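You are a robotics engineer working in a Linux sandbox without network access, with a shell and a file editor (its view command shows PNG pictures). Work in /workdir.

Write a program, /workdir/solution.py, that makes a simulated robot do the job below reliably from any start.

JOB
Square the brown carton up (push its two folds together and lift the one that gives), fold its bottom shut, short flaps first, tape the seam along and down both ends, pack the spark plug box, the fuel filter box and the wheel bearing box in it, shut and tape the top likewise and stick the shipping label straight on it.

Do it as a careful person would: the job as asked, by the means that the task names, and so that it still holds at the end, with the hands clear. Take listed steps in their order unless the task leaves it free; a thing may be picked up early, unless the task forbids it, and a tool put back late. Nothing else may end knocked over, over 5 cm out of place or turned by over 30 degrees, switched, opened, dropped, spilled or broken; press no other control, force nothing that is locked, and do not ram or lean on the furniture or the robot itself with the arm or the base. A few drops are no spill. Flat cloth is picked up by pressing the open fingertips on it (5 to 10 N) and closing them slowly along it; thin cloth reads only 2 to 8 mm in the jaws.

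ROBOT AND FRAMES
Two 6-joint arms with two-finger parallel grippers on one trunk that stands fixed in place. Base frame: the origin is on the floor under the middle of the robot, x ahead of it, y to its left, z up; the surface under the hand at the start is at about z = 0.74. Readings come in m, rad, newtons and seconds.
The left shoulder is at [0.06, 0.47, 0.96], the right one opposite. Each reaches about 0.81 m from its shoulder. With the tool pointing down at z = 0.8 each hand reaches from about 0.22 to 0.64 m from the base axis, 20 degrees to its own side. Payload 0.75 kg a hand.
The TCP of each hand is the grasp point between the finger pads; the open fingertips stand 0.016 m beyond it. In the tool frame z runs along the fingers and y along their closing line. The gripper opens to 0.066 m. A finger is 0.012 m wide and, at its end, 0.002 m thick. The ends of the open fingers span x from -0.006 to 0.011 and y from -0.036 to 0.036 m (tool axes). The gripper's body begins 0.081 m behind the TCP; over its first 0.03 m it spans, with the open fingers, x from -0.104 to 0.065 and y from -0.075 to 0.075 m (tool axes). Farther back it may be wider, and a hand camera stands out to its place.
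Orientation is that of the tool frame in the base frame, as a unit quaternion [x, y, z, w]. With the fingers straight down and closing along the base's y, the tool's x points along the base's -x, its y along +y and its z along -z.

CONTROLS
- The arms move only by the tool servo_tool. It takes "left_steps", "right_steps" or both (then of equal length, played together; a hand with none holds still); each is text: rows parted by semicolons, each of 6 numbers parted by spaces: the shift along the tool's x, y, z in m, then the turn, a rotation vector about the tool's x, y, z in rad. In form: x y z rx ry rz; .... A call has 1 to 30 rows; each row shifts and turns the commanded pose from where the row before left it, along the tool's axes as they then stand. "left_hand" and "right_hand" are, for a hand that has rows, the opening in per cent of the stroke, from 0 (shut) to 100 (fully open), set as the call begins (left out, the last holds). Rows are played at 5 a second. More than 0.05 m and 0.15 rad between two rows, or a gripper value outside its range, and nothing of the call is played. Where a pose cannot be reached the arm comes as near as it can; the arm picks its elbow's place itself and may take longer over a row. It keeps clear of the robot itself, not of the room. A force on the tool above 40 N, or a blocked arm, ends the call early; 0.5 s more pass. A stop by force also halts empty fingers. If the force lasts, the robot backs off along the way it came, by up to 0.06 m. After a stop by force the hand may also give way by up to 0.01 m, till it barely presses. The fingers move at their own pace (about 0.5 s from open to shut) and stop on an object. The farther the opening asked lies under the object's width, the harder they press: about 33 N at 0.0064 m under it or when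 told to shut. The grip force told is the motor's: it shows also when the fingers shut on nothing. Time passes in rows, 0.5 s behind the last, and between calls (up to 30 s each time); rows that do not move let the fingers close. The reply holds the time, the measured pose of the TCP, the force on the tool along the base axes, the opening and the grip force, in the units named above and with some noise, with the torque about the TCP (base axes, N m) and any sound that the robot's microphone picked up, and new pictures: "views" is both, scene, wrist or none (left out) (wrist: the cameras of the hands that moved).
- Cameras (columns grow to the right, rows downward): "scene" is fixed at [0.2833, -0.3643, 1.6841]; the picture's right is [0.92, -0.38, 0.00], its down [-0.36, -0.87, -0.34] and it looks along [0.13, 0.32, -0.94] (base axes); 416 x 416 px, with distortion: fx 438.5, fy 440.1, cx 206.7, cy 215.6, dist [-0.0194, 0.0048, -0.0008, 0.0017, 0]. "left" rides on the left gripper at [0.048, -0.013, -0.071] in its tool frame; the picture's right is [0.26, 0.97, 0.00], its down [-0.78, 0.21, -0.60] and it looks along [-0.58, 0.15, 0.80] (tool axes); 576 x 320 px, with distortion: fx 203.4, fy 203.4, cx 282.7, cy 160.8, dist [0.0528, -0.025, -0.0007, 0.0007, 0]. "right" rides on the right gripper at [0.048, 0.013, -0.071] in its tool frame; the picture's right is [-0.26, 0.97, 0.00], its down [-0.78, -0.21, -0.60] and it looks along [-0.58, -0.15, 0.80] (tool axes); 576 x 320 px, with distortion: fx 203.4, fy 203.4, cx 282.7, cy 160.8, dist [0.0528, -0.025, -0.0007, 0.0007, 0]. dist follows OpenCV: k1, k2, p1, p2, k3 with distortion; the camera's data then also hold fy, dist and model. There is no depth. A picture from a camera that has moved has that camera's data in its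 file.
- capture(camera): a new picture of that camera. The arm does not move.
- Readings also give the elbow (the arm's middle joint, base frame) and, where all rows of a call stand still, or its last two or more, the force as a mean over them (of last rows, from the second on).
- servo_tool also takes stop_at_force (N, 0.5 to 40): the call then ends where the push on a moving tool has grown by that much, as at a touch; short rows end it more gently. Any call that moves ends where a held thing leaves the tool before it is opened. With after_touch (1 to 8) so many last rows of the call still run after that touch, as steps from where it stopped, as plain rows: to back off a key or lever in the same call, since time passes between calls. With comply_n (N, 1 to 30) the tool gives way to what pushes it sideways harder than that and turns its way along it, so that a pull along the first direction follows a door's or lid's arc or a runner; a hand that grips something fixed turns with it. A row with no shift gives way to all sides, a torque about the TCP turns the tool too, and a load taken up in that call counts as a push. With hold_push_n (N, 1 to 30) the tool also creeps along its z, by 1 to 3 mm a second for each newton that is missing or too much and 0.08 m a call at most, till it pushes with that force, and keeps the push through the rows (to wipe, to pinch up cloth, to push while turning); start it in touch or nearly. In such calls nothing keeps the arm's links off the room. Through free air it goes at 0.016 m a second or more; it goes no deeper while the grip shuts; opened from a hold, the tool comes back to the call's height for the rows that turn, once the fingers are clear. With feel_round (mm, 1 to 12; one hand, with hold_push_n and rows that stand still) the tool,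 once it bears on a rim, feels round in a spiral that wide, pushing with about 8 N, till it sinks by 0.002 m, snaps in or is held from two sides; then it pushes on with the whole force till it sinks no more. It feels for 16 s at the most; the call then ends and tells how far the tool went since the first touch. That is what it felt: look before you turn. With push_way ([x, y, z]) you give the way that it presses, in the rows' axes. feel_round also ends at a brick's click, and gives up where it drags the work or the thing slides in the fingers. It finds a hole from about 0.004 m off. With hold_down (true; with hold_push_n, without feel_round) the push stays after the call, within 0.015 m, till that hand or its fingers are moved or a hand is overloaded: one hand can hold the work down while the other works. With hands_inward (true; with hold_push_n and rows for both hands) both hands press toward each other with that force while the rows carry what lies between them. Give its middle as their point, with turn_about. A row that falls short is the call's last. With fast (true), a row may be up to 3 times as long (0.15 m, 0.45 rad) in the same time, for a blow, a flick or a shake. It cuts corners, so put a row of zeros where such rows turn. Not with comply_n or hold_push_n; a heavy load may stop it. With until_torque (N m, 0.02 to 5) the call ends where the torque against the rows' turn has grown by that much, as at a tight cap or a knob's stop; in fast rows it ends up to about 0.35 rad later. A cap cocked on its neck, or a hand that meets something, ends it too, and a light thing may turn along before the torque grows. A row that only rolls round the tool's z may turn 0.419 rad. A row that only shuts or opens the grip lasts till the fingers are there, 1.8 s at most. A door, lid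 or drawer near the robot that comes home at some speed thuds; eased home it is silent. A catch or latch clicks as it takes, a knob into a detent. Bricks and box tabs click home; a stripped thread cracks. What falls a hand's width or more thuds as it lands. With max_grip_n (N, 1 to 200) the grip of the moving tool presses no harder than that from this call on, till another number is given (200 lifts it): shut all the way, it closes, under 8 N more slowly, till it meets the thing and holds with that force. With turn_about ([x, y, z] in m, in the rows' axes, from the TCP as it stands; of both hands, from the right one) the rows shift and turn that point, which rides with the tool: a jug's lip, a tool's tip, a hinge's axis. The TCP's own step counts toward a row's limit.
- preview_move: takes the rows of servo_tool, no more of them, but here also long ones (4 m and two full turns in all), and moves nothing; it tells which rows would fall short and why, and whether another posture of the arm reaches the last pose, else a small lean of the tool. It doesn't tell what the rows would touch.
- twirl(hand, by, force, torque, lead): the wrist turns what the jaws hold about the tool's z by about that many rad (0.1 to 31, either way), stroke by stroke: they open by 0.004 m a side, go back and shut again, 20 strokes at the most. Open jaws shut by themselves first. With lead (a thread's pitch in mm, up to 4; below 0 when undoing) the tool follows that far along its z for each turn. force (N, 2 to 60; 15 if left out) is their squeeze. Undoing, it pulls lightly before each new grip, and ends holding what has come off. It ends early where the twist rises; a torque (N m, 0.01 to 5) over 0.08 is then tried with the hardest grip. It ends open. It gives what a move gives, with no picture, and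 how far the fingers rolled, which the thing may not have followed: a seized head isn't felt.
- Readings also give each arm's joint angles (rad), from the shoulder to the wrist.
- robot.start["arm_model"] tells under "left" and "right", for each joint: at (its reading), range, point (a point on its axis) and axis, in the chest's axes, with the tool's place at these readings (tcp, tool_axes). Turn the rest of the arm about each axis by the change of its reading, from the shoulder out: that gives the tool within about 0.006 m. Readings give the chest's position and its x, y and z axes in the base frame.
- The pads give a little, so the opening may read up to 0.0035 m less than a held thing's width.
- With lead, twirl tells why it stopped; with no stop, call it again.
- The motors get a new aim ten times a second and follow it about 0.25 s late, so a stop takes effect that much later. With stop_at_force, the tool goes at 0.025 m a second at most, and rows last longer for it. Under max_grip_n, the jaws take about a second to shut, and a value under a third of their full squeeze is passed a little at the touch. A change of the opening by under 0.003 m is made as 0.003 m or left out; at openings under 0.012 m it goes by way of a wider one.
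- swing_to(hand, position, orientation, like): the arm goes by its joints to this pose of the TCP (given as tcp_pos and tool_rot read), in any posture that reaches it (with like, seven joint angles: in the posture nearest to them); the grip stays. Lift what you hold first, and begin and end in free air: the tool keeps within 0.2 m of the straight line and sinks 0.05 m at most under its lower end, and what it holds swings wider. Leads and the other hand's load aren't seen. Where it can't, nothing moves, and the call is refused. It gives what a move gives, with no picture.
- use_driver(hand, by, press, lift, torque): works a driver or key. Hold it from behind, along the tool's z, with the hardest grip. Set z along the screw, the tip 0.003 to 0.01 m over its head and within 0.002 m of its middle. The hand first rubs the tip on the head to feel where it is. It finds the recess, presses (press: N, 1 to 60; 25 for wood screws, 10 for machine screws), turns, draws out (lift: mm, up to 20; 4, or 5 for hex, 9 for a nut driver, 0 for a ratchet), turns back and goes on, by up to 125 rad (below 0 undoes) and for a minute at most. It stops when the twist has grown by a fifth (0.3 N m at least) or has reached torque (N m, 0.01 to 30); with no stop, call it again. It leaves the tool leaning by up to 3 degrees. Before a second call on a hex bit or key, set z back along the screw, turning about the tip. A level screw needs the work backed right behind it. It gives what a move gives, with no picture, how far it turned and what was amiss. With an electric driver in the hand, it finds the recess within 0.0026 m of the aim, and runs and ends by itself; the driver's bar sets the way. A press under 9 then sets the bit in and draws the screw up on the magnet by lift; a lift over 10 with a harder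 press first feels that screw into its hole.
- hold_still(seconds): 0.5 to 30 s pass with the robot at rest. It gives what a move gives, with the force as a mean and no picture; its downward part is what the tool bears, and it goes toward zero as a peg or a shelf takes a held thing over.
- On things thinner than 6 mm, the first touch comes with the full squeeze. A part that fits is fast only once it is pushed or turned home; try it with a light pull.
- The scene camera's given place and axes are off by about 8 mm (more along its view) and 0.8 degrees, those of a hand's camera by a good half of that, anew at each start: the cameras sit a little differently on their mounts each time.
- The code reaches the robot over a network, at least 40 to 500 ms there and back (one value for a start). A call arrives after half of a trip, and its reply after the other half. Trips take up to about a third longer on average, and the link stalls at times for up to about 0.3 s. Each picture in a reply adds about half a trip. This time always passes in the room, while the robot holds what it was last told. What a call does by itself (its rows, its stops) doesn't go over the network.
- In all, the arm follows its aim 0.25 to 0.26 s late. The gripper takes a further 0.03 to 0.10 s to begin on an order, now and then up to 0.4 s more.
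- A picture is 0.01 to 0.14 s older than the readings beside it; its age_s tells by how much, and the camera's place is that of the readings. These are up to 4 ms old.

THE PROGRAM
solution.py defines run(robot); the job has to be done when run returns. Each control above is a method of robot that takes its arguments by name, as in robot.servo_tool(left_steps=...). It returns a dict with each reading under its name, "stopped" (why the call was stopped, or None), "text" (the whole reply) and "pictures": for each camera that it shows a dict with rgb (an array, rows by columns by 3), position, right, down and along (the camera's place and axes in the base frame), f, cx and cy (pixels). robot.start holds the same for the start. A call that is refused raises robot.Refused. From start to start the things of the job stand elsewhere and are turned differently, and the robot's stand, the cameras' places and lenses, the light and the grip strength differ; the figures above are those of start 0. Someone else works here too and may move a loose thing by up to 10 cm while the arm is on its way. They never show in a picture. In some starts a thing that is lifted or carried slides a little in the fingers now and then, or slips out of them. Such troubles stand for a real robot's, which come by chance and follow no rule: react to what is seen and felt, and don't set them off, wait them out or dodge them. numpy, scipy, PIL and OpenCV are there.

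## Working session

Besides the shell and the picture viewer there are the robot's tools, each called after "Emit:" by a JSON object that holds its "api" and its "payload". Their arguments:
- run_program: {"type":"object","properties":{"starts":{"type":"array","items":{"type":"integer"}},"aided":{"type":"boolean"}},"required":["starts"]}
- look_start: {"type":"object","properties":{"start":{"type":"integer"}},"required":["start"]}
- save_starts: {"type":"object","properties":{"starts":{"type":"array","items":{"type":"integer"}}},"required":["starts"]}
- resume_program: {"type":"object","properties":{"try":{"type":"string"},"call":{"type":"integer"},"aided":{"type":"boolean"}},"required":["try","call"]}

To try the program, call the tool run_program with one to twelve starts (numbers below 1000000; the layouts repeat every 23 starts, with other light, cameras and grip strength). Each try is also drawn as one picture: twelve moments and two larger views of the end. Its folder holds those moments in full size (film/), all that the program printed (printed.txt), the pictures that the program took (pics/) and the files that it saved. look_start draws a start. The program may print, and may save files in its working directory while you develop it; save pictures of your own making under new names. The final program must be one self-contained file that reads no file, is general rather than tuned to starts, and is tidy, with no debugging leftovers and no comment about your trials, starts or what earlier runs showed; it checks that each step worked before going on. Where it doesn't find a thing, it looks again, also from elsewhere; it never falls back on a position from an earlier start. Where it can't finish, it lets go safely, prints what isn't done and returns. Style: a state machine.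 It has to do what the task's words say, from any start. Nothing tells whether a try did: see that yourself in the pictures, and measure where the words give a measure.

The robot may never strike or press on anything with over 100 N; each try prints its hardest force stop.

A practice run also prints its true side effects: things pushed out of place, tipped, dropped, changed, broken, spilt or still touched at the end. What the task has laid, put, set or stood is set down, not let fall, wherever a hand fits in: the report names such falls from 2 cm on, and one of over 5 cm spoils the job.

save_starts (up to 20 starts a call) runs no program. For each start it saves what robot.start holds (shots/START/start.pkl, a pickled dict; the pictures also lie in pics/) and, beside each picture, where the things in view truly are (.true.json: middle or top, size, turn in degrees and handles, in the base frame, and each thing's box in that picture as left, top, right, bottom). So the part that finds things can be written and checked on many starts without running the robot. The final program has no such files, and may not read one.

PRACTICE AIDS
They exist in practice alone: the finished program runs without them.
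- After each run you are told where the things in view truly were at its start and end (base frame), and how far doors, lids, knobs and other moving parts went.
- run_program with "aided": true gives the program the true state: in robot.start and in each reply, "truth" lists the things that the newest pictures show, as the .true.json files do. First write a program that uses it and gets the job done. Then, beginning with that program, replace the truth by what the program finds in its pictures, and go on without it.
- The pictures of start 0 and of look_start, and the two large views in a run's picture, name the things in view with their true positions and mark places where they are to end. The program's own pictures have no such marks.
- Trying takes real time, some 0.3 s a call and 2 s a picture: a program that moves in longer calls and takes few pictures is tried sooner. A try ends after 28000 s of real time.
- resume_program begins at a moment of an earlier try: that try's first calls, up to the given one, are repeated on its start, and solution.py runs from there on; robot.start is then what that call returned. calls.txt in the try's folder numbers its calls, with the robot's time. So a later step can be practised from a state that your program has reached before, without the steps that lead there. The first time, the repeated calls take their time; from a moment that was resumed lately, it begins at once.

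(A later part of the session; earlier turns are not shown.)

```bash
cd /workdir && for f in e21 e22 e27 e32 e33 e34 e35 e36 e37 e38 e39 t37 t38; do echo "#### $f"; cat dev/$f.py; done
```

```text
#### e21
from harness import *
from steps import *
from e18 import where
@guarded
def run(robot):
    b,st=begin(robot,'047_start20/s125'); L,R=b.left,b.right; P=(L,R)
    K=flat(0.4132,0.0368,29*DEG,0.866); n=K.R[:,1]; y=0.034
    def go(ks,f=(0,0),speed=0.04):
        b.move({a:[short2(K,a.side,*k) for k in ks] for a in P},speed=speed,push={a:K.R@vec(a.side*f[0],0,f[1]) for a in P})
    go([(0.033,-0.03,y,25,0)],(0,-1)); w=0.009
    for _ in range(3):
        try: b.play({a:[a.goal]*4 for a in P},left_hand=w/STROKE*100,right_hand=w/STROKE*100,max_grip_n=18); break
        except Lost: pass
    b.call('hold_still',seconds=2); snap(b,'pinched')
    b.play({a:[a.goal]*4 for a in P},left_hand=100,right_hand=100,max_grip_n=200,push={a:0*Z for a in P}); rep(b,'open')
    go([(0.033,-0.02,y,25,0),(0.033,0.0,y,25,0),(0.033,0.04,0.03,25,0),(0.02,0.10,0,48,10)],speed=0.06); rep(b,'out'); b.swing(L,L.goal); b.swing(R,R.goal); snap(b,'out'); mark(b,st,'short')
    K=where(b); K.p[2]=0.866; say(K.p,K.yaw/DEG); st.K=K
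    r={L:0.052,R:0.06}; n=K.R[:,1]
    b.move({a:[lflap(K,a.side,0.03,0,r[a],off=0.03).shifted(0.06*Z),lflap(K,a.side,0.03,0,r[a],off=0.015)] for a in P},left_hand=0,right_hand=0); b.settle(*P)
    for A in ((0,12),(25,40),(55,70),(80,90)):
        f=FF(A[-1],0.058,0.25)
        b.move({a:[lflap(K,a.side,0.03,x,r[a]) for x in A] for a in P},speed=0.035,push={a:a.side*f[0]*n+f[1]*Z for a in P}); rep(b,str(A))
        if max(abs(a.pose.p-a.target.p).max() for a in P)>0.012: snap(b,'stuck'); return
    snap(b,'shut'); mark(b,st,'shut')
    b.move({R:straddle(K,0.03,-0.015,0.066,lift=0.008)},speed=0.005,right_hand=100); b.move({R:[straddle(K,0.03,-0.003,0.066,lift=0.008),straddle(K,0.03,0,0.066)]},speed=0.02); rep(b,'straddle')
    b.press({R:-11*Z,L:0*Z}); b.move({L:L.target.back(0.1).shifted(0.05*Z)},left_hand=100); snap(b,'held','scene','left','right'); mark(b,st,'held')
#### e22
from harness import *
from steps import *
def gun(b,tag=''):
    t=b.robot.fresh.get('red tape gun'); say('     gun',t and (t['centre'],t['yaw'],t['tilt']),'pred',(b.left.pose@HG.inv()@vec(-0.141,0.05,0)).round(3),[ (n,t) for n,t in b.robot.fresh.items() if 'tape' in n and 'gun' not in n])
@guarded
def run(robot):
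    b,st=begin(robot,'051_start20/held'); L,R=b.left,b.right; P=(L,R)
    K=flat(0.411,0.044,34*DEG,0.866); st.K=K
    g=(rolled(G0,7)@HG).shifted(-0.005*Z)
    b.sweep({L:REST}); b.sweep({L:L.ik(g.back(0.12),-1)}); b.move({L:g.back(0.06)},left_hand=70); b.settle(L)
    b.move({L:g},speed=0.05); b.settle(L); snap(b,'around','left','scene'); gun(b)
    b.grip(L,0.0); b.call('hold_still',seconds=0.5); snap(b,'gripped','left','scene'); gun(b); mark(b,st,'grip')
    b.move({L:[rolled(G0,a,0.001)@HG for a in range(15,86,10)]},speed=0.06,spin=0.4,push={L:1.5*Z}); snap(b,'rolled','left','scene'); gun(b)
    b.move({L:rolled(G0,85,0.1)@HG},speed=0.06,push={L:3.8*Z}); snap(b,'lifted','left'); 
    b.move({L:[gun_at(flat(0.5,0.36,0),0,0.92,-50)@HG,gun_at(flat(0.36,0.28,15*DEG),0,0.90,-25)@HG]}); snap(b,'hang','left','scene'); gun(b); mark(b,st,'hang')
#### e27
from harness import *
from steps import *
H=Pose((0,0,0.007))@HG
def gun(b,K):
    t=b.robot.fresh.get('red tape gun'); G=b.left.pose@H.inv()
    say('     roller',(K.inv()@G.p).round(4),'off',t and ((vec(*t['centre'])-G@vec(-0.141,0.05,0))*1000).round(),t and (t['centre'],t['yaw'],t['tilt']),'w',b.left.width)
@guarded
def run(robot):
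    b,st=begin(robot,'058_start20/down'); L,R=b.left,b.right; P=(L,R); K=st.K
    def go(ks,speed=0.035,**kw):
        A=[lay(K,H,*k) for k in ks]; b.move({L:[a[0] for a in A]},speed=speed,spin=0.35,push={L:[a[1] for a in A]},**kw)
    def see(t): snap(b,t); gun(b,K)
    go([(0.2,40,3,0.3)]); go([(0.2,42,0,0,0.025)]); see('off')
    b.move({L:[gun_at(K,0.15,0.09,35)@H,gun_at(flat(0.5,0.36,10*DEG),0,0.92,-30)@H,rolled(G0,85,0.1)@H]}); see('over')
    b.move({R:R.target.back(0.06)},push={R:0*Z})
    b.move({L:rolled(G0,85,0.015)@H}); b.settle(L); 
    b.move({L:rolled(G0,85,0.0)@H},speed=0.03); see('rim'); L.load=(0.15,L.load[1])
    b.move({L:[rolled(G0,a,0.0)@H for a in range(75,4,-10)]},speed=0.06,spin=0.4); see('flat'); L.load=(0,L.load[1]); L.probe=TIP*Z
    b.grip(L,0.046); see('open'); b.move({L:L.target.back(0.12)},speed=0.08); b.grip(L,STROKE); see('clear'); mark(b,st,'back')
    b.sweep({L:REST})
    peek(b,L,K@vec(0.23,0.1,0.1),K@vec(0.11,0,0.02),low=0.80); rep(b)
    b.sweep({L:REST}); b.sweep({R:REST})
    peek(b,R,K@vec(-0.22,-0.08,0.12),K@vec(-0.11,0,0.03),low=0.86); rep(b); b.sweep({R:REST}); snap(b,'rest'); mark(b,st,'rest')
#### e32
from harness import *
from steps import *
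from e18 import where
@guarded
def run(robot):
    b,st=begin(robot,'059_start20/rest'); L,R=b.left,b.right; P=(L,R)
    K=flat(0.409,0.044,35*DEG,0.866); M=flat(0.42,0.02,0,0.866)
    def follow(S,F,speed=0.08,out=0):
        b.move({a:[palm2(k,a.side,l,t,out) for k,l,t in S] for a in P},speed=speed,spin=0.45,push={a:[-a.side*F*k.R[:,1] for k,l,t in S] for a in P})
    T=35*DEG
    b.sweep({a:a.ik(palm2(K,a.side,0,T,0.05).shifted(0.1*Z),-1) for a in P})
    follow([(K,0,T)],0,out=0.025); b.settle(*P); follow([(K,0,T)],0,0.03); b.press({a:-a.side*7*K.R[:,1] for a in P}); snap(b,'squeezed')
    follow(slide_path(K,M,0,T,T)[1:],7,0.05); snap(b,'steered')
    follow([(M,0,T)],0); follow([(M,0,T)],0,out=0.012); 
    S=tumble_path(M,M,0.126,0.1135,-20*DEG)
    follow([(M,*S[0][1:])],0,out=0.012); b.settle(*P); follow([(M,*S[0][1:])],0,0.03); b.press({a:-a.side*14*Y for a in P}); snap(b,'held')
    follow(S[:6],14); snap(b,'45'); follow(S[6:],14); k,l,t=S[-1]; k=k.shifted(-0.015*Z); follow([(k,l,t)],14,0.02); snap(b,'down')
    b.press({a:0*Z for a in P}); follow([(k,l,t)],0,0.04,out=0.02); snap(b,'off'); mark(b,st,'lying')
    N=flat(0.42,0.02,0,TABLE+0.1135)
    follow([(N@Pose((-0.03*(70-l)/140,0,0)),l*DEG,gentle(l*DEG)) for l in range(60,-71,-10)],0,0.15,out=0.02)
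    S=tumble_path(M,M,0.1135,0.055,-70*DEG,(-0.03,0,0)); k,l,t=S[0]; k=k.shifted(-0.015*Z)
    b.settle(*P); follow([(k,l,t)],0,0.03); b.press({a:-a.side*14*Y for a in P}); snap(b,'held')
    follow(S[:6],14); snap(b,'45'); follow(S[6:],14); k,l,t=S[-1]; k=k.shifted(-0.015*Z); follow([(k,l,t)],14,0.02); snap(b,'down')
    b.press({a:0*Z for a in P}); follow([(k,l,t)],0,0.04,out=0.012); snap(b,'off'); mark(b,st,'upright')
    A=flat(0.42,0.02,0,0.815); B=flat(0.41,0,27*DEG,0.815); T=38*DEG
    follow([(A,0,T)],0,out=0.012); b.settle(*P); follow([(A,0,T)],0,0.03); b.press({a:-a.side*7*Y for a in P})
    follow(slide_path(A,B,0,T,T)[1:],7,0.05); snap(b,'steered'); follow([(B,0,T)],0); follow([(B,0,T)],0,out=0.03)
    b.move({a:a.target.shifted(0.15*Z) for a in P}); b.sweep({a:REST for a in P}); snap(b,'rest'); mark(b,st,'rest')
#### e33
from harness import *
from steps import *
@guarded
def run(robot):
    b,st=begin(robot,'064_start20/rest'); L,R=b.left,b.right; P=(L,R); snap(b)
    K=flat(0.416,0.0015,27*DEG,0.7923)
    S=lambda a,x:splay(K,a.side,x)[0]
    b.sweep({a:a.ik(S(a,-3).shifted(0.06*Z+0.08*a.side*K.R[:,1]),1) for a in P})
    b.move({a:[S(a,-3).shifted(0.04*Z),S(a,-3)] for a in P},speed=0.06); b.settle(*P); snap(b,'in')
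    for A in ((5,15,30,45,60),(75,90,105,115)):
        b.move({a:[S(a,x) for x in A] for a in P},speed=0.04,push={a:[splay(K,a.side,x)[1] for x in A] for a in P}); snap(b,str(A))
    b.call('hold_still',seconds=2)
    b.move({a:[S(a,x) for x in (90,65,45,25)] for a in P},speed=0.06,push={a:0*Z for a in P})
    b.move({a:a.target.shifted(0.07*Z) for a in P}); b.sweep({a:REST for a in P}); snap(b,'splayed'); mark(b,st,'splayed')
    T=b.robot.truth
    for n,h,w,x,y,lean,al,yaw in (('spark plug box',0.026,0.026,0.024,0.012,10,-0.01,90),('fuel filter box',0.034,0.036,0.018,-0.028,10,-0.004,90),('wheel bearing box',0.024,0.048,-0.046,0,0,0.008,-90)):
        B=flat(*T[n]['centre'][:2],-yaw*DEG if n[0]!='w' else 0,BOARD_TOP+h)
        g=pinch(B,0,lean,al); p=pinch(K@Pose((x,y,-0.0448+h+0.002)),0,lean,al); top=pinch(K@Pose((x/2,-0.015,0.125+h)),0,lean,al)
        say(n,near(panels(K,(0,0,-58,-58)),np.vstack([g.shifted(d*Z)@BODY for d in (0,0.03,0.06)])))
        b.sweep({R:R.ik(g.shifted(0.13*Z))}); b.move({R:g.shifted(0.03*Z)},right_hand=min(100,(w+0.02)/STROKE*100)); b.settle(R); b.move({R:g},speed=0.05); b.settle(R)
        b.grip(R,0,12); b.call('hold_still',seconds=0.7); rep(b,'grip')
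        b.move({R:g.shifted(0.03*Z)},speed=0.05); b.move({R:[g.shifted(0.17*Z),top]}); b.settle(R); snap(b,'top','scene','right')
        b.move({R:[p.shifted(0.09*Z),p.shifted(0.025*Z)]},speed=0.07); rep(b,'near'); b.move({R:p},speed=0.03); snap(b,'down','scene','right')
        b.grip(R,R.width+0.009,12); rep(b,'open'); b.move({R:[p.shifted(0.09*Z),top.shifted(-0.01*Z)]},speed=0.08); snap(b,'out','right')
        t=b.robot.fresh.get(n); say('   ',t and ((K.inv()@vec(*t['centre'])).round(4),t['yaw'],t['tilt']))
        b.move({R:top.shifted(-0.12*Y)}); mark(b,st,n[:4])
    b.sweep({R:REST}); snap(b,'packed'); mark(b,st,'packed')
#### e34
from harness import *
from steps import *
def where(b,z=0.7923):
    t=b.robot.fresh['brown carton']; yaw=wrap(t['yaw']*DEG-0.4,math.pi)+0.4
    return flat(*t['centre'][:2],yaw,z)@Pose((0.003,-0.077,0))
@guarded
def run(robot):
    b,st=begin(robot,'065_start20/packed'); L,R=b.left,b.right; P=(L,R); L.drift*=0; R.drift*=0; b.swing(L,REST); b.swing(R,REST); snap(b); K=where(b); say(K.p,K.yaw/DEG)
    def go(f,ks,speed=0.04,load=1): b.move({a:[f(K,a.side,*k)[0] for k in ks] for a in P},speed=speed,push={a:[load*f(K,a.side,*k)[1] for k in ks] for a in P})
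    S=lambda a:fold_short(K,a.side,-8,0.06)[0]
    b.sweep({a:a.ik(S(a).shifted(0.06*Z+0.06*a.side*K.R[:,1]),1) for a in P},left_hand=0,right_hand=0,max_grip_n=200)
    b.move({a:[S(a).shifted(0.045*Z),S(a)] for a in P},speed=0.08); b.settle(*P); snap(b,'beside')
    for ks in (SA[:5],SA[5:8],SA[8:]):
        go(fold_short,ks); snap(b,str(ks[-1]))
        if max(abs(a.pose.p-a.target.p).max() for a in P)>0.011: mark(b,st,'stuck'); return
    b.call('hold_still',seconds=2.5); rep(b)
    go(fold_short,[(120,0.04),(90,0.04),(55,0.05)],0.05,0); b.move({a:a.target.shifted(0.04*Z) for a in P}); snap(b,'short'); mark(b,st,'short')
    S=lambda a:fold_long(K,a.side,-85,0.095)[0]
    b.move({a:[S(a).shifted(0.075*Z),S(a)] for a in P},speed=0.1); b.settle(*P); snap(b,'under')
    go(fold_long,[(-78,0.06)],load=0.3)
    for A in ((-60,-40,-20,0),(20,40,60),(75,88)):
        go(fold_long,[(x,0.057) for x in A]); snap(b,str(A))
        if max(abs(a.pose.p-a.target.p).max() for a in P)>0.012: return
    b.call('hold_still',seconds=2)
    go(fold_long,[(65,0.057),(40,0.057),(15,0.06),(-10,0.07)],0.06,0); snap(b,'released'); mark(b,st,'released')
    K=where(b); say(K.p,K.yaw/DEG); A=K.shifted(0.025*Z); B=flat(0.425,0.015,42*DEG,A.p[2]); T=40*DEG
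    def follow(S,F,speed=0.08,out=0):
        b.move({a:[palm2(k,a.side,l,t,out) for k,l,t in S] for a in P},speed=speed,spin=0.45,push={a:[-a.side*F*k.R[:,1] for k,l,t in S] for a in P})
    b.move({a:palm2(A,a.side,0,T,0.025).shifted(0.06*Z) for a in P},left_hand=100,right_hand=100)
    follow([(A,0,T)],0,out=0.02); b.settle(*P); follow([(A,0,T)],0,0.03); b.press({a:-a.side*7*A.R[:,1] for a in P})
    follow(slide_path(A,B,0,T,T)[1:],7,0.05); snap(b,'steered'); follow([(B,0,T)],0); follow([(B,0,T)],0,out=0.025)
    b.move({a:a.target.shifted(0.07*Z) for a in P},left_hand=0,right_hand=0); snap(b,'off'); K=st.K=where(b); say(K.p,K.yaw/DEG); mark(b,st,'steered')
    go(fold_long,[(0,0.057)],0.08,0); b.settle(*P)
    for A in ((20,40,60),(75,90)): go(fold_long,[(x,0.056) for x in A])
    snap(b,'shut'); mark(b,st,'shut')
#### e35
from harness import *
from steps import *
from e34 import where
H=Pose((0,0,0.007))@HG
def gun(b,K):
    t=b.robot.fresh.get('red tape gun'); G=b.left.pose@H.inv(); k=K.inv()@G
    say('     roller',k.p.round(4),'lean %.1f'%(math.atan2(-k.R[0,0],-k.R[2,0])/DEG),'off',t and ((vec(*t['centre'])-G@vec(-0.141,0.05,0))*1000).round(),t and (t['yaw'],t['tilt']),'w',b.left.width)
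@guarded
def run(robot):
    b,st=begin(robot,'068_start20/released'); L,R=b.left,b.right; P=(L,R); K=flat(0.4263,-0.0025,25*DEG,0.7923)
    def go(f,ks,speed=0.04,load=1): b.move({a:[f(K,a.side,*k)[0] for k in ks] for a in P},speed=speed,push={a:[load*f(K,a.side,*k)[1] for k in ks] for a in P})
    A=K.shifted(0.025*Z); B=flat(0.425,0.015,42*DEG,A.p[2]); T=35*DEG; G={L:(0,35*DEG),R:(-20*DEG,50*DEG)}
    def follow(S,F,speed=0.08,out=0):
        b.move({a:[palm2(k,a.side,*G[a],out) for k,l,t in S] for a in P},speed=speed,spin=0.45,push={a:[-a.side*F*k.R[:,1] for k,l,t in S] for a in P})
    b.move({a:a.target.shifted(0.08*Z+0.06*a.side*K.R[:,1]) for a in P})
    b.sweep({a:a.ik(palm2(A,a.side,*G[a],0.05).shifted(0.12*Z),-a.side) for a in P},left_hand=100,right_hand=100)
    follow([(A,0,T)],0,out=0.02); b.settle(*P); follow([(A,0,T)],0,0.03); b.press({a:-a.side*7*A.R[:,1] for a in P})
    follow(slide_path(A,B,0,T,T)[1:],7,0.05); snap(b,'steered'); follow([(B,0,T)],0); follow([(B,0,T)],0,out=0.025)
    b.move({a:a.target.shifted(0.12*Z) for a in P},left_hand=0,right_hand=0); snap(b,'off'); K=st.K=where(b); say(K.p,K.yaw/DEG); mark(b,st,'steered')
    for a in P: a.drift*=0; b.swing(a,a.ik(fold_long(K,a.side,0,0.057)[0].back(0.03).shifted(0.06*Z),1))
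    go(fold_long,[(10,0.057)],0.08,0); b.settle(*P)
    for A in ((25,40,60),(75,90)): go(fold_long,[(x,0.056) for x in A])
    snap(b,'shut'); mark(b,st,'shut')
    b.move({R:straddle(K,0.03,-0.015,0.066,lift=0.008)},speed=0.005,right_hand=100); b.move({R:[straddle(K,0.03,-0.003,0.066,lift=0.008),straddle(K,0.03,0,0.066)]},speed=0.02); rep(b,'straddle')
    b.press({R:-16*Z,L:0*Z}); b.move({L:L.target.back(0.1).shifted(0.05*Z)},left_hand=100); snap(b,'held','scene','left','right'); mark(b,st,'held')
    G1=G0.shifted(vec(0.002,-0.002,0)); g=(rolled(G1,7)@HG).shifted(-0.005*Z)
    b.sweep({L:REST}); b.sweep({L:L.ik(g.back(0.12),-1)}); b.move({L:g.back(0.06)},left_hand=70); b.settle(L)
    b.move({L:g},speed=0.05); b.settle(L); b.grip(L,0.0); b.call('hold_still',seconds=0.5)
    b.move({L:[rolled(G1,a,0.001)@HG for a in range(15,86,10)]},speed=0.06,spin=0.4,push={L:1.5*Z})
    L.load=(0.38,H.inv()@COM); L.probe=H.inv().p
    b.move({L:rolled(G1,85,0.1)@HG},speed=0.06,push={L:0*Z})
    b.move({L:[gun_at(flat(0.5,0.36,0),0,0.92,-40)@H,gun_at(flat(0.36,0.2,25*DEG),0,0.93,-35)@H,gun_at(K,-0.14,0.12,-38)@H]}); snap(b,'hang'); gun(b,K); mark(b,st,'hang')
    def go(ks,speed=0.035,**kw):
        A=[lay(K,H,*k) for k in ks]; b.move({L:[a[0] for a in A]},speed=speed,spin=0.35,push={L:[a[1] for a in A]},**kw)
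    def see(t): snap(b,t); gun(b,K)
    go([(-0.178,-40,0,0,0.012)],0.06); b.settle(L); see('before'); mark(b,st,'before')
    go([(-0.178,-40,0,0,0.0),(-0.178,-40,5,0,-0.002)],0.015); see('pressed')
    go([(-0.173,-40,5,0.3),(-0.1315,-40,5,0.3)]); see('up'); mark(b,st,'up')
#### e36
from harness import *
from steps import *
from e35 import gun,H
def roll(K,x,z,lean,fx=0,fz=0):
    G=gun_at(K,x,z,lean); F=K.R@vec(fx,0,fz); P=G@H
    M=(np.cross(G.p-P.p,F)+np.cross(G@COM-P.p,3.8*Z))@P.R[:,2]
    return P@Pose(R=rz(2.5*DEG*M)),F
@guarded
def run(robot):
    b,st=begin(robot,'071_start20/before'); L,R=b.left,b.right; P=(L,R); K=st.K; b.heard=[]
    def go(ks,speed=0.035,**kw):
        A=[roll(K,*k) for k in ks]; b.move({L:[a[0] for a in A]},speed=speed,spin=0.35,push={L:[a[1] for a in A]},**kw)
    def see(t,*c): snap(b,t,*c); gun(b,K)
    def tell(t): rep(b,t); gun(b,K)
    W=0.1255; T=0.0643
    go([(-W,0.002,-40),(-W,0.002,-40,5)],0.015); tell('pressed')
    go([(-W,0.007,-40,5,1),(-W,0.05,-40,5,1)]); tell('up')
    go([(-W,0.062,-38,2,1),(-0.123,0.074,-32,0,1),(-0.106,0.072,-18,0.5,0)],0.025); see('over'); mark(b,st,'over')
    go([(-0.106,T,-15),(-0.106,T,-15,0,-11)],0.015); tell('down')
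    go([(-0.1,T,-15,1,-11),(-0.088,T,-15,1,-11)]); see('top'); mark(b,st,'top')
    b.press({R:0*Z}); b.move({R:[R.target.back(0.05).shifted(0.02*Z),side_hold(K,-0.02,-0.06).back(0.04)]}); see('free')
    b.move({R:side_hold(K,-0.02,-0.06)},speed=0.04); b.press({R:-20*Z}); tell('side')
    go([(0.0,T,-8,1,-10)]); tell('mid')
    go([(0.06,T,0,1,-9),(0.104,T,20,1,-6)]); see('end'); mark(b,st,'end')
    go([(0.125,0.064,25,1,0),(0.1335,0.052,35,0,-1),(0.1335,0.044,55,0,-1),(0.13,0.038,72,0,-0.5)],0.02); tell('corner')
    go([(W,0.038,72),(W,0.038,72,-7.5,0)],0.02); tell('pressed')
    go([(W,0.033,72,-7.5,-1),(W,0.002,72,-7.5,-1)],0.02); see('laid'); mark(b,st,'laid')
    for th in (50,44,38,32,26,20,14):
        go([(W,0.002,th,-3,-0.5)]); tell('lean %d'%th)
        if 'snap' in b.heard: break
    see('cut'); go([(W+0.025,0.005,th+5)]); go([(0.17,0.09,35)],0.1); see('away'); mark(b,st,'away')
#### e37
from harness import *
from steps import *
from e35 import gun,H
@guarded
def run(robot):
    b,st=begin(robot,'072_start20/away'); L,R=b.left,b.right; P=(L,R); K=st.K; b.heard=[]
    b.move({L:[gun_at(flat(0.5,0.36,10*DEG),0,0.92,-30)@H,rolled(G0,85,0.1)@H]})
    b.press({R:0*Z}); b.move({R:R.target.shifted(0.05*Z-0.03*Y-0.02*X)})
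    b.move({L:rolled(G0,85,0.015)@H}); b.settle(L)
    b.move({L:rolled(G0,85,0.0)@H},speed=0.03); L.load=(0.15,L.load[1])
    b.move({L:[rolled(G0,a,0.0)@H for a in range(75,4,-10)]},speed=0.06,spin=0.4); L.load=(0,L.load[1]); L.probe=TIP*Z
    b.grip(L,0.046); b.move({L:L.target.back(0.12)},speed=0.08); b.grip(L,STROKE)
    b.sweep({L:REST,R:REST}); snap(b,'rest'); mark(b,st,'rest')
    peek(b,L,K@vec(0.22,0.06,0.06),K@vec(0.11,0,0.0),low=0.80); rep(b)
    b.sweep({L:REST})
    peek(b,R,K@vec(-0.21,-0.06,0.13),K@vec(-0.11,0,0.0),low=0.85); rep(b); b.sweep({R:REST})
    peek(b,R,vec(0.40,-0.315,0.88),vec(0.52,-0.315,0.81),low=0.79); rep(b)
    peek(b,R,vec(0.50,-0.42,0.86),vec(0.51,-0.315,0.81),low=0.80); rep(b)
    peek(b,R,vec(0.52,-0.315,0.98),vec(0.54,-0.315,0.82),low=0.84); rep(b)
    b.sweep({R:REST})
    say([t for n,t in b.robot.truth.items() if 'label' in n])
#### e38
from harness import *
from steps import *
def lab(b,K=Pose()):
    t=b.robot.fresh.get('shipping label'); say('     label',t and ((K.inv()@vec(*t['centre'])).round(4),(b.right.pose.inv()@vec(*t['centre'])).round(4),t['size'],t['yaw'],t['tilt'],t['foot_top_z']))
@guarded
def run(robot):
    b,st=begin(robot,'074_start20/rest'); L,R=b.left,b.right; P=(L,R); K=st.K; b.heard=[]
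    F=flat(0.56,-0.315,0,0.821); c=1; T=22
    b.swing(R,REST)
    b.sweep({R:R.ik(nip(F,-0.09,0.08,T,c),-1)},right_hand=40,max_grip_n=200); b.move({R:nip(F,-0.075,0,T,c)}); b.settle(R)
    b.move({R:nip(F,-0.042,0,T,c)},speed=0.04); b.settle(R,within=0.001); snap(b,'around','scene','right'); lab(b); mark(b,st,'around')
    b.grip(R,0); b.call('hold_still',seconds=0.7); snap(b,'nipped','scene','right'); lab(b)
    for x,z in ((-0.052,0.008),(-0.08,0.025),(-0.13,0.06),(-0.16,0.1)):
        b.move({R:nip(F,x,z,T,c)},speed=0.03); snap(b,str(x),'scene','right'); lab(b)
    mark(b,st,'held')
#### e39
from harness import *
from steps import *
from e38 import lab
def rub(K,x,y,z=0.0): return K@touch(slant(-90,35),vec(x,y,0.0528+z),Z)
@guarded
def run(robot):
    b,st=begin(robot,'075_start20/held'); L,R=b.left,b.right; P=(L,R); K=st.K; b.heard=[]
    c=1; T=22; y=-0.028; top=0.0523
    def see(t): snap(b,t); lab(b,K)
    b.move({R:[nip(K,-0.09,top+0.12,T,c,y-0.05),nip(K,-0.024,top+0.07,T,c,y)]}); b.settle(R); see('above')
    b.move({R:[nip(K,x,top+z,T,c,y) for x,z in ((-0.024,0.054),(-0.033,0.04))]},speed=0.025); see('touch')
    b.move({R:[nip(K,x,top+z,T,c,y) for x,z in ((-0.039,0.025),(-0.042,0.01))]},speed=0.025); b.settle(R); see('laid'); mark(b,st,'laid')
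    b.swing(L,REST); b.sweep({L:L.ik(rub(K,0.02,y,0.08))},left_hand=55); b.move({L:rub(K,0.02,y,0.012)}); b.settle(L)
    b.move({L:rub(K,0.02,y)},speed=0.02); b.press({L:-8*Z}); see('pressed'); mark(b,st,'pressed')
    b.grip(R,0.008); see('opened')
    b.move({R:nip(K,-0.062,top+0.008,T,c,y)},speed=0.02); see('out')
    b.move({R:nip(K,-0.1,top+0.04,T,c,y)},speed=0.04); see('away'); mark(b,st,'away')
    b.sweep({R:REST})
    b.move({L:rub(K,-0.03,y)},speed=0.03); see('wiped')
    b.press({L:0*Z}); b.move({L:rub(K,-0.03,y,0.06)}); b.sweep({L:REST}); see('end'); mark(b,st,'end')
    peek(b,L,K@vec(0,0.13,0.13),K@vec(0,-0.02,0.05),low=0.86); lab(b,K)
#### t37
from load import *
LA,RA=Arm('left'),Arm('right'); H=Pose((0,0,0.007))@GUN_GRIP; W=0.1255; T=0.0643
TAPE=[(-0.14,0.12,-38),(-W-0.012,0.01,-40),(-W,0.05,-40),(-0.106,T,-15),(0,T,-8),(0.06,T,0),(0.104,T,20),(0.1335,0.044,55),(0.13,0.038,72),(W,0.01,72),(W+0.025,0.01,37),(0.17,0.09,35)]
def room(arm,P,w): return min(arm.room(p,w) for p in P)/DEG
def both(f,w=(1,1)): return [room(a,f(a.side),x) for a,x in zip((LA,RA),w)]
def tumble(K,before,after,lean,grasp=0):
    return lambda s:[palm(s,Pose((*K.p[:2],TABLE+before*cos(a)+after*sin(a)+0.015),K.R@ry(a*DEG))@Pose((grasp,0,0)),lean,None,0,o)[0] for a in range(0,91,15) for o in (0,0.02)]
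F=dict(splay=lambda K:both(lambda s:[splaying(s,K,a)[0].shifted(z*Z) for a,z in ((-3,0.04),(-3,0),(25,0),(25,0.05),(60,0),(115,0))]),
 short=lambda K:both(lambda s:[folding_short(s,K,a)[0].shifted(z*Z) for a,z in ((-8,0.04),(-8,0),(45,0),(90,0),(156,0))]),
 pre=lambda K:both(lambda s:[folding_long(s,K,a,1,r)[0].shifted(z*Z) for a,r,z in ((-85,0.095,0.06),(-85,0.095,0),(-40,0.057,0),(0,0.057,0),(88,0.057,0))]),
 long=lambda K:both(lambda s:[folding_long(s,K,a)[0] for a in (5,45,90)]+([straddling(K),holding_side(K),holding_side(K).back(0.04)] if s<0 else [])),
 tape=lambda K:[room(LA,[gun_over(K,*k)@H for k in TAPE],-1)],
 steer=lambda K:both(lambda s:[palm(s,K.shifted(0.025*Z),*((0,35) if s>0 else (-20,50)),0,o)[0] for o in (0,0.025)],(-1,1)),
 steer2=lambda K:both(lambda s:[palm(s,K.shifted(0.025*Z),0,35,0,o)[0] for o in (0,0.025)],(-1,-1)))
if __name__=='__main__':
 for x,y,h in [(x,y,h) for h in (0,13,25) for x,y in ((0.40,0.0),(0.40,0.02),(0.42,0.0),(0.42,0.02))]+[(x,y,h) for h in (35,42) for x,y in ((0.39,0.02),(0.405,0.0),(0.405,0.02),(0.425,0.015))]:
    o='%.3f %.3f %2d '%(x,y,h)
    for n,f in F.items(): o+=' %s %s'%(n,'/'.join(','.join('%d'%v for v in f(flat(x,y,h*DEG,z))) for z in (0.866,0.7923)))
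    K=flat(x,y,h*DEG); o+=' tum '+'/'.join('%d,%d'%tuple(both(tumble(K,*k),(-1,-1))) for k in ((0.1135,0.126,-70),(0.126,0.1135,-20),(0.1135,0.055,-70,-0.03)))
    print(o.replace('-57','X'))
#### t38
from t37 import *
WD=pickle.load(open('/workdir/dev/worlds.pkl','rb')); gun=make_gun()
def leafgap(K):
    P=np.vstack([np.vstack([gun_over(K,*k)@gun.cloud,(gun_over(K,*k)@H)@HAND_BODY]) for k in TAPE[6:]]); o=[]
    for s,w in WD.items():
        l=make_leaflet(); l.pose=Pose(*w['leaflet']); o.append(l.solids[0].distance(P).min())
    return min(o)*1000
for x,y,h in ((0.40,0.02,28),(0.40,0.02,31),(0.40,0.02,34),(0.40,0.035,28),(0.40,0.035,31),(0.39,0.03,30),(0.41,0.03,32)):
    print(x,y,h,'leaf %.0f %.0f'%tuple(leafgap(flat(x,y,h*DEG,z)) for z in (0.866,0.7923)),*[n+' '+'/'.join(','.join('%d'%v for v in F[n](flat(x,y,h*DEG,z))) for z in (0.866,0.7923)) for n in ('splay','short','pre','long','tape')],
      'palm',[ [round(a.room(palm(a.side,flat(x,y,h*DEG,z),l)[0],-1)/DEG) for a in (LA,RA)] for z in (0.866,0.825) for l in (-20,0,20)])
K=flat(0.40,0.025,31*DEG,0.7923)
for a in (LA,RA):
    print([(a.ik(splaying(a.side,K,x)[0],1)/DEG).round() for x in (-3,60,115)])
    print([(a.ik(palm(a.side,K.shifted(0.04*Z),x)[0],-1)/DEG).round() for x in (-20,0,20)])
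```

View /workdir/start0/pics/000_scene.png

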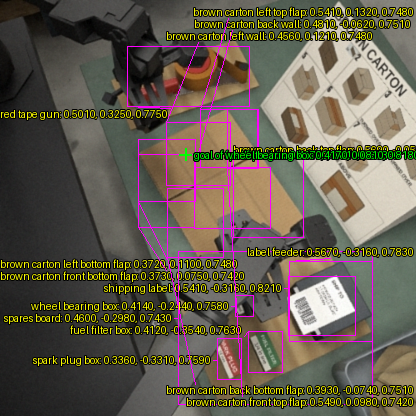

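```bash
cd /workdir && for f in e3 e4 e5 truth0 e18 e26 e29 e31; do echo "#### $f"; cat dev/$f.py; done; ls runs | tr '\n' ' '
```

```text
#### e3
from harness import *
@guarded
def run(robot):
    b,st=begin(robot,'007_start20/cal'); L,R=b.left,b.right
    C=flat(*st.slabs[0].place,TABLE)
    def fork(side,y,z,tilt):
        Rt=aim(vec(0,-side*math.sin(tilt),-math.cos(tilt)),side*Y)
        return C@Pose(vec(0,y,z)-Rt@vec(-0.002,0,TIP),Rt)
    t=25*DEG; tl=25*DEG
    b.sweep({L:L.ik(fork(1,0.195,0.10,tl)),R:R.ik(fork(-1,-0.197,0.10,t))})
    b.move({L:fork(1,0.195,0.02,tl),R:fork(-1,-0.197,0.02,t)}); b.settle(L,R); rep(b,'above')
    b.move({L:fork(1,0.195,0.004,tl),R:fork(-1,-0.197,0.005,t)},speed=0.03); snap(b,'down')
    mark(b,st,'down')
    for d in (0.005,0.01,0.015,0.02,0.024,0.028,0.032,0.036):
        b.move({L:fork(1,0.187-d,0.004,tl),R:fork(-1,-0.186+d,0.005,t)},speed=0.02); rep(b,'pushed %.3f'%d); say([t['now'] for t in b.robot.fresh.values() if 'wall' in t['name']])
    snap(b,'end')
#### e4
from harness import *
@guarded
def run(robot):
    b,st=begin(robot,'009_start20/down'); L,R=b.left,b.right
    snap(b,'start')
    def fork(side,y,z,tilt):
        Rt=aim(vec(0,-side*math.sin(tilt),-math.cos(tilt)),side*Y)
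        return C@Pose(vec(0,y,z+max(0,0.012*math.sin(tilt)-z))-Rt@vec(-0.002,0,TIP),Rt)
    def tips(): return [np.round((C.inv()@(a.pose@vec(-0.002,0,TIP)))*1000,1).tolist() for a in (L,R)]
    def opened():
        w=[t['now'] for t in b.robot.fresh.values() if 'right wall' in t['name']]
        if w and w[0]>3: 
            snap(b,'opened'); mark(b,st,'open'); return True
    for tl,t,hA in ((16,16,3),(16,8,2),(20,0,2),(16,22,6.5)):
        c=b.robot.truth['brown carton']; yaw=(c['yaw']+90)*DEG; C=flat(*c['centre'][:2],yaw,TABLE)@Pose((0,-0.075,0))
        tl*=DEG; t*=DEG; hA/=1000; hB=0
        b.move({L:fork(1,0.193,0.015,tl),R:fork(-1,-0.193,0.015,t)},speed=0.03)
        b.move({L:fork(1,0.191,hB,tl),R:fork(-1,-0.191,hA,t)},speed=0.03); b.settle(R,within=0.0007); rep(b,'off %.0f %.0f %.4f'%(tl/DEG,t/DEG,hA)); say(tips())
        b.move({L:fork(1,0.184,hB,tl),R:fork(-1,-0.183,hA,t)},speed=0.02,push={L:-3*Z})
        F=24
        b.press({L:-F*C.R[:,1]-5*Z,R:F*C.R[:,1]}); rep(b,'F %d'%F); say(tips())
        for dz in (0.004,0.008,0.014,0.025):
            b.move({R:fork(-1,-0.183,hA+dz,t)},speed=0.02); rep(b,'dz %.3f'%dz); say(tips())
            if opened(): return
        b.move({R:fork(-1,-0.183,hA+0.002,t)},speed=0.03)
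        b.press({L:0*Y,R:0*Y})
        b.move({L:L.target.shifted(0.008*Y),R:R.target.shifted(-0.008*Y)},speed=0.03)
    snap(b,'end')
#### e5
from harness import *
@guarded
def run(robot):
    b,st=begin(robot,'015_start20/a60'); L,R=b.left,b.right
    C=flat(0.467,0.027,0,TABLE)
    def fork(side,y,z,tilt):
        Rt=aim(vec(0,-side*math.sin(tilt),-math.cos(tilt)),side*Y)
        return C@Pose(vec(0,y,z+max(0,0.012*math.sin(tilt)-z))-Rt@vec(-0.002,0,TIP),Rt)
    def both(a,f,y0,tl,tr,out=0):
        a*=DEG; f*=DEG; s=math.sin(a/2)
        return {L:fork(1,y0+0.22*math.cos(f)+0.002*s+out,0.22*math.sin(f)+0.001,tl*DEG),
                R:fork(-1,y0-0.148*math.cos(a-f)-0.003*s-out,-0.001+0.15*math.sin(a-f),tr*DEG)}
    u=C.R[:,1]; last=vec(60,11,-0.0525,27,8)
    for F,*k in ((3,90,22,-0.09,36,8),(3,115,35,-0.11,44,12),(3,130,41,-0.12,50,16),(3,140,45,-0.13,54,20),(2,125,27,-0.135,56,16),(1,112,12,-0.14,58,12),(0.5,102,0,-0.14,58,8),(0,92,0,-0.14,58,8)):
        P=[both(*x) for x in np.linspace(last,k,4)[1:]]; last=k
        b.move({L:[p[L] for p in P],R:[p[R] for p in P]},speed=0.06,push={L:-F*u,R:F*u}); rep(b,'a %d %d'%tuple(k[:2]))
        if k[0] in (140,102): snap(b,''); mark(b,st,'a%d'%k[0])
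    b.move({L:L.target.shifted(0.02*u+0.02*Z),R:R.target.shifted(-0.06*u)},speed=0.04); snap(b,'off')
    b.move({L:L.target.shifted(0.03*u+0.12*Z),R:R.target.shifted(0.08*Z)})
    b.call('hold_still',seconds=5); snap(b,'later'); mark(b,st,'sq')
#### truth0
import sys; sys.path.insert(0,'/workdir/dev')
from load import *
def truth(s):
    T={}
    for f in glob.glob(f'/workdir/shots/{s}/pics/*.true.json'):
        t=json.load(open(f)); t=t['things']
        T.update({x['name']:x for x in t})
    return T
def flatpose(T):
    c=T['brown carton back wall']; a=c['axis']; return flat(*c['centre'][:2],math.atan2(-a[1],-a[0]))@Pose((0,0.075,0))
if __name__=='__main__':
  for s in range(21):
    T=truth(s); C=flatpose(T); o='%2d C %.3f %.3f %4.0f z%.3f|'%(s,*C.p[:2],C.yaw/DEG,T['brown carton back wall']['centre'][2])
    for n,k in (('spares board','S'),('tape gun board','GB'),('red tape gun','G'),('wheel bearing box','W'),('label feeder','F')):
        if n in T:
            t=T[n]; P=flat(*t['centre'][:2],t['yaw']*DEG); cs=np.array([[a*t['size'][0]/2,b_*t['size'][1]/2,0] for a in np.linspace(-1,1,21) for b_ in np.linspace(-1,1,21)])
            loc=C.inv()@(P@cs); m=abs(loc[:,0])<0.08
            gap=(abs(loc[m,1]).min()-0.185) if m.any() else 0.999
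            o+=' %s(%.3f %.3f %4.0f gap %3.0f)'%(k,*t['centre'][:2],t['yaw'],gap*1000) if k in('S','GB','G') else ' %s %3.0f'%(k,gap*1000)
    print(o)
#### e18
from harness import *
from t4 import palm,tilt
from steps import short2,SH,SF,level,LG
def where(b):
    t=b.robot.fresh['brown carton']; c=vec(*t['centre']); yaw=wrap(t['yaw']*DEG,math.pi)
    return Pose(c,rz(yaw))@Pose((0,-0.0768,0))
@guarded
def run(robot):
    b,st=begin(robot,'041_start20/held'); L,R=b.left,b.right; P=(L,R)
    K0=flat(0.433,0.02,0,TABLE+0.113); l0=-70*DEG; K1=flat(0.415,0.04,25*DEG)
    hold=lambda K,a,s,out=0: palm(K,a.side,l0,tilt(l0+s*90*DEG),0.0785,out)
    def at(s):
        a=s*90*DEG; k=K0.toward(K1,min(1,2*s)); k.R=rz(25*DEG*max(0,2*s-1)); k.p[2]=TABLE+0.113*math.cos(a)+0.126*math.sin(a)+0.015
        return k@Pose(R=ry(a))
    b.move({a:hold(at(0),a,0) for a in P},speed=0.04)
    for s0 in (0,0.5):
        b.move({a:[hold(at(s),a,s) for s in s0+np.arange(1,6)*0.1] for a in P},speed=0.08,spin=0.4,push={a:-a.side*14*at(s0+0.5).R[:,1] for a in P}); rep(b,'s %.1f'%(s0+0.5))
        if abs(b.left.pose.p-b.left.target.p).max()>0.012: return
    n=K1.R[:,1]
    b.move({a:a.target.shifted(-0.015*Z) for a in P},speed=0.02); rep(b,'down')
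    b.press({a:0*Z for a in P})
    b.move({a:a.target.shifted(0.03*a.side*n) for a in P},speed=0.03); snap(b,'off'); mark(b,st,'off')
    b.move({a:a.target.shifted(0.03*a.side*n+0.15*Z) for a in P}); b.sweep({a:REST for a in P}); snap(b,'rest'); mark(b,st,'up')
    K=where(b); say(K.p,K.yaw/DEG); K.p[2]=0.866
    b.sweep({a:a.ik(short2(K,a.side,*SH[0]).shifted(0.12*a.side*n+0.03*Z)) for a in P})
    b.move({a:[short2(K,a.side,*k) for k in SH[:2]] for a in P}); b.settle(*P); snap(b,'beside')
    for k,F in zip(SH[2:],SF[2:]):
        b.move({a:short2(K,a.side,*k) for a in P},speed=0.04,push={a:K.R@vec(a.side*F[0],0,F[1]) for a in P}); rep(b,str(k))
        if max(abs(a.pose.p-a.target.p).max() for a in P)>0.014: snap(b,'stuck'); return
    snap(b,'125'); mark(b,st,'s125')
    w=0.012
    b.play({a:[a.goal]*7 for a in P},left_hand=w/STROKE*100,right_hand=w/STROKE*100,max_grip_n=15,push={a:-1*Z for a in P})
    snap(b,'pinched'); mark(b,st,'pinched')
    b.play({a:[a.goal]*4 for a in P},left_hand=100,right_hand=100,max_grip_n=200,push={a:0*Z for a in P}); rep(b,'open')
    b.move({a:[short2(K,a.side,0.033,0.0,0.04,25,0),short2(K,a.side,0.033,0.04,0.03,25,0),short2(K,a.side,0.02,0.10,0,48,10)] for a in P},speed=0.06); snap(b,'out'); mark(b,st,'short')
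#### e26
from harness import *
from steps import *
H=Pose((0,0,0.007))@HG
def gun(b,K):
    t=b.robot.fresh.get('red tape gun'); G=b.left.pose@H.inv()
    say('     roller',(K.inv()@G.p).round(4),'off',t and ((vec(*t['centre'])-G@vec(-0.141,0.05,0))*1000).round(),t and (t['yaw'],t['tilt']),'w',b.left.width)
@guarded
def run(robot):
    b,st=begin(robot,'057_start20/before'); L,R=b.left,b.right; P=(L,R); K=st.K
    L.load=(0.38,H.inv()@COM); L.probe=H.inv().p; L.push=0*Z
    def go(ks,speed=0.035,**kw):
        A=[lay(K,H,*k) for k in ks]; b.move({L:[a[0] for a in A]},speed=speed,spin=0.35,push={L:[a[1] for a in A]},**kw)
    def see(t): snap(b,t); gun(b,K)
    go([(-0.175,-50,0,0,0.012)]); b.settle(L); see('before')
    go([(-0.175,-50,0,0,0.0),(-0.175,-50,5,0,-0.002)],0.015); see('pressed')
    go([(-0.17,-50,4.5),(-0.1315,-50,4.5)]); see('up')
    go([(-0.127,-48,4.5),(-0.122,-44,5),(-0.117,-38,6),(-0.1125,-30,7),(-0.09,-15,11)],0.02); see('top'); mark(b,st,'top')
    b.move({R:[R.target.back(0.05).shifted(0.02*Z),side_hold(K,-0.02,-0.06).back(0.04)]},push={R:[0*Z,0*Z]}); see('free')
    b.move({R:side_hold(K,-0.02,-0.06)},speed=0.04); b.press({R:-14*Z}); see('side'); mark(b,st,'side')
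    go([(-0.06,-8,10),(0.0,-8,10)]); see('mid')
    go([(0.06,0,9),(0.1,20,6)]); see('end'); mark(b,st,'end')
    go([(0.1125,30,5),(0.117,36,5),(0.122,43,5),(0.127,50,5),(0.1315,54,5),(0.16,55,5),(0.2,55,5)],0.02); see('down'); mark(b,st,'down')
    for th in (48,42,36,30):
        go([(0.2,th,3,0.5)]); see('lean %d'%th)
#### e29
from harness import *
from steps import *
H=Pose((0,0,0.007))@HG
def gun(b,K):
    t=b.robot.fresh.get('red tape gun'); G=b.left.pose@H.inv(); k=K.inv()@G
    say('     roller',k.p.round(4),'lean %.1f'%(math.atan2(-k.R[0,0],-k.R[2,0])/DEG),'axis',k.R[:,2].round(3),'off',t and ((vec(*t['centre'])-G@vec(-0.141,0.05,0))*1000).round(),t and (t['yaw'],t['tilt']),'w',b.left.width)
@guarded
def run(robot):
    b,st=begin(robot,'058_start20/end'); L,R=b.left,b.right; P=(L,R); K=st.K
    def go(ks,speed=0.035,yaw=0,**kw):
        F=K@Pose((0.1135,0,0),rz(yaw*DEG))@Pose((-0.1135,0,0))
        A=[lay(F,H,*k) for k in ks]; b.move({L:[a[0] for a in A]},speed=speed,spin=0.35,push={L:[a[1] for a in A]},**kw)
    def see(t): snap(b,t); gun(b,K)
    go([(0.122,25,1,1,0.004),(0.1315,35,0,1,0.008),(0.14,55,0,1,0.008),(0.146,62,0,1,0.006)],0.02); see('corner'); mark(b,st,'corner')
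    go([(0.146,62,4,0.5),(0.165,62,4,0.5)],0.02); see('62,4')
    go([(0.165,62,7,0.5),(0.175,62,7,0.5)],0.02); rep(b,'62,7'); gun(b,K)
    go([(0.175,62,7,0.5),(0.185,62,7,0.5)],0.02,yaw=-3.5); see('yaw')
    go([(0.185,72,7,0.5),(0.21,72,7,0.5)],0.02,yaw=-3.5); see('72'); mark(b,st,'down')
    for th in (55,48,42,36,30):
        go([(0.21,th,4,0.3)],yaw=-3.5); rep(b,'lean %d'%th); gun(b,K)
    go([(0.21,42,0,0,0.025)]); b.move({L:[gun_at(K,0.15,0.09,35)@H,gun_at(flat(0.5,0.36,10*DEG),0,0.92,-30)@H]}); see('off')
#### e31
from harness import *
from steps import *
H=Pose((0,0,0.007))@HG
def gun(b,K):
    t=b.robot.fresh.get('red tape gun'); G=b.left.pose@H.inv(); k=K.inv()@G
    say('     roller',k.p.round(4),'lean %.1f'%(math.atan2(-k.R[0,0],-k.R[2,0])/DEG),'off',t and ((vec(*t['centre'])-G@vec(-0.141,0.05,0))*1000).round(),t and (t['yaw'],t['tilt']),'w',b.left.width)
@guarded
def run(robot):
    b,st=begin(robot,'061_start20/corner'); L,R=b.left,b.right; P=(L,R); K=st.K
    def go(ks,speed=0.035,yaw=-1.5,**kw):
        F=K@Pose((0.1135,0,0),rz(yaw*DEG))@Pose((-0.1135,0,0))
        A=[lay(F,H,*k) for k in ks]; b.move({L:[a[0] for a in A]},speed=speed,spin=0.35,push={L:[a[1] for a in A]},**kw)
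    def see(t): snap(b,t); gun(b,K)
    go([(0.15,72,0,0.5,0.004),(0.15,72,7.5,0.3)],0.02); rep(b,'pressed'); gun(b,K)
    go([(0.178,72,7.5,0.3)],0.02); see('laid'); mark(b,st,'laid')
    for th in (50,44,38,32,26,20,14):
        go([(0.178,th,3,0.3)]); rep(b,'lean %d'%th); gun(b,K)
        if 'snap' in b.heard: break
    see('cut'); go([(0.178,th+5,0,0,0.025)]); see('away'); b.move({L:gun_at(K,0.17,0.09,35)@H}); b.move({L:gun_at(flat(0.5,0.38,10*DEG),0,0.92,-30)@H}); see('off')
003_start20 004_start20 005_start21 005_start22 006_start20 006_start21 007_start20 007_start21 008_start20 009_start20 010_start20 011_start20 012_start20 013_start20 014_start20 015_start20 016_start20 017_start20 018_start20 019_start20 020_start20 021_start20 022_start20 023_start20 024_start20 025_start20 026_start20 027_start20 028_start20 029_start20 030_start20 031_start20 032_start20 033_start20 034_start20 035_start20 036_start20 037_start20 038_start20 039_start20 040_start20 041_start20 042_start20 043_start20 044_start20 045_start20 046_start20 047_start20 048_start20 049_start20 050_start20 051_start20 052_start20 053_start20 054_start21 055_start20 056_start20 057_start20 058_start20 059_start20 060_start20 061_start20 062_start20 063_start20 064_start20 065_start20 066_start20 067_start20 068_start20 069_start20 070_start20 071_start20 072_start20 073_start20 074_start20 075_start20 076_start20 077_start0 077_start10 077_start15 077_start18 077_start2 077_start4 077_start6 077_start7 077_start8 077_start9 
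```

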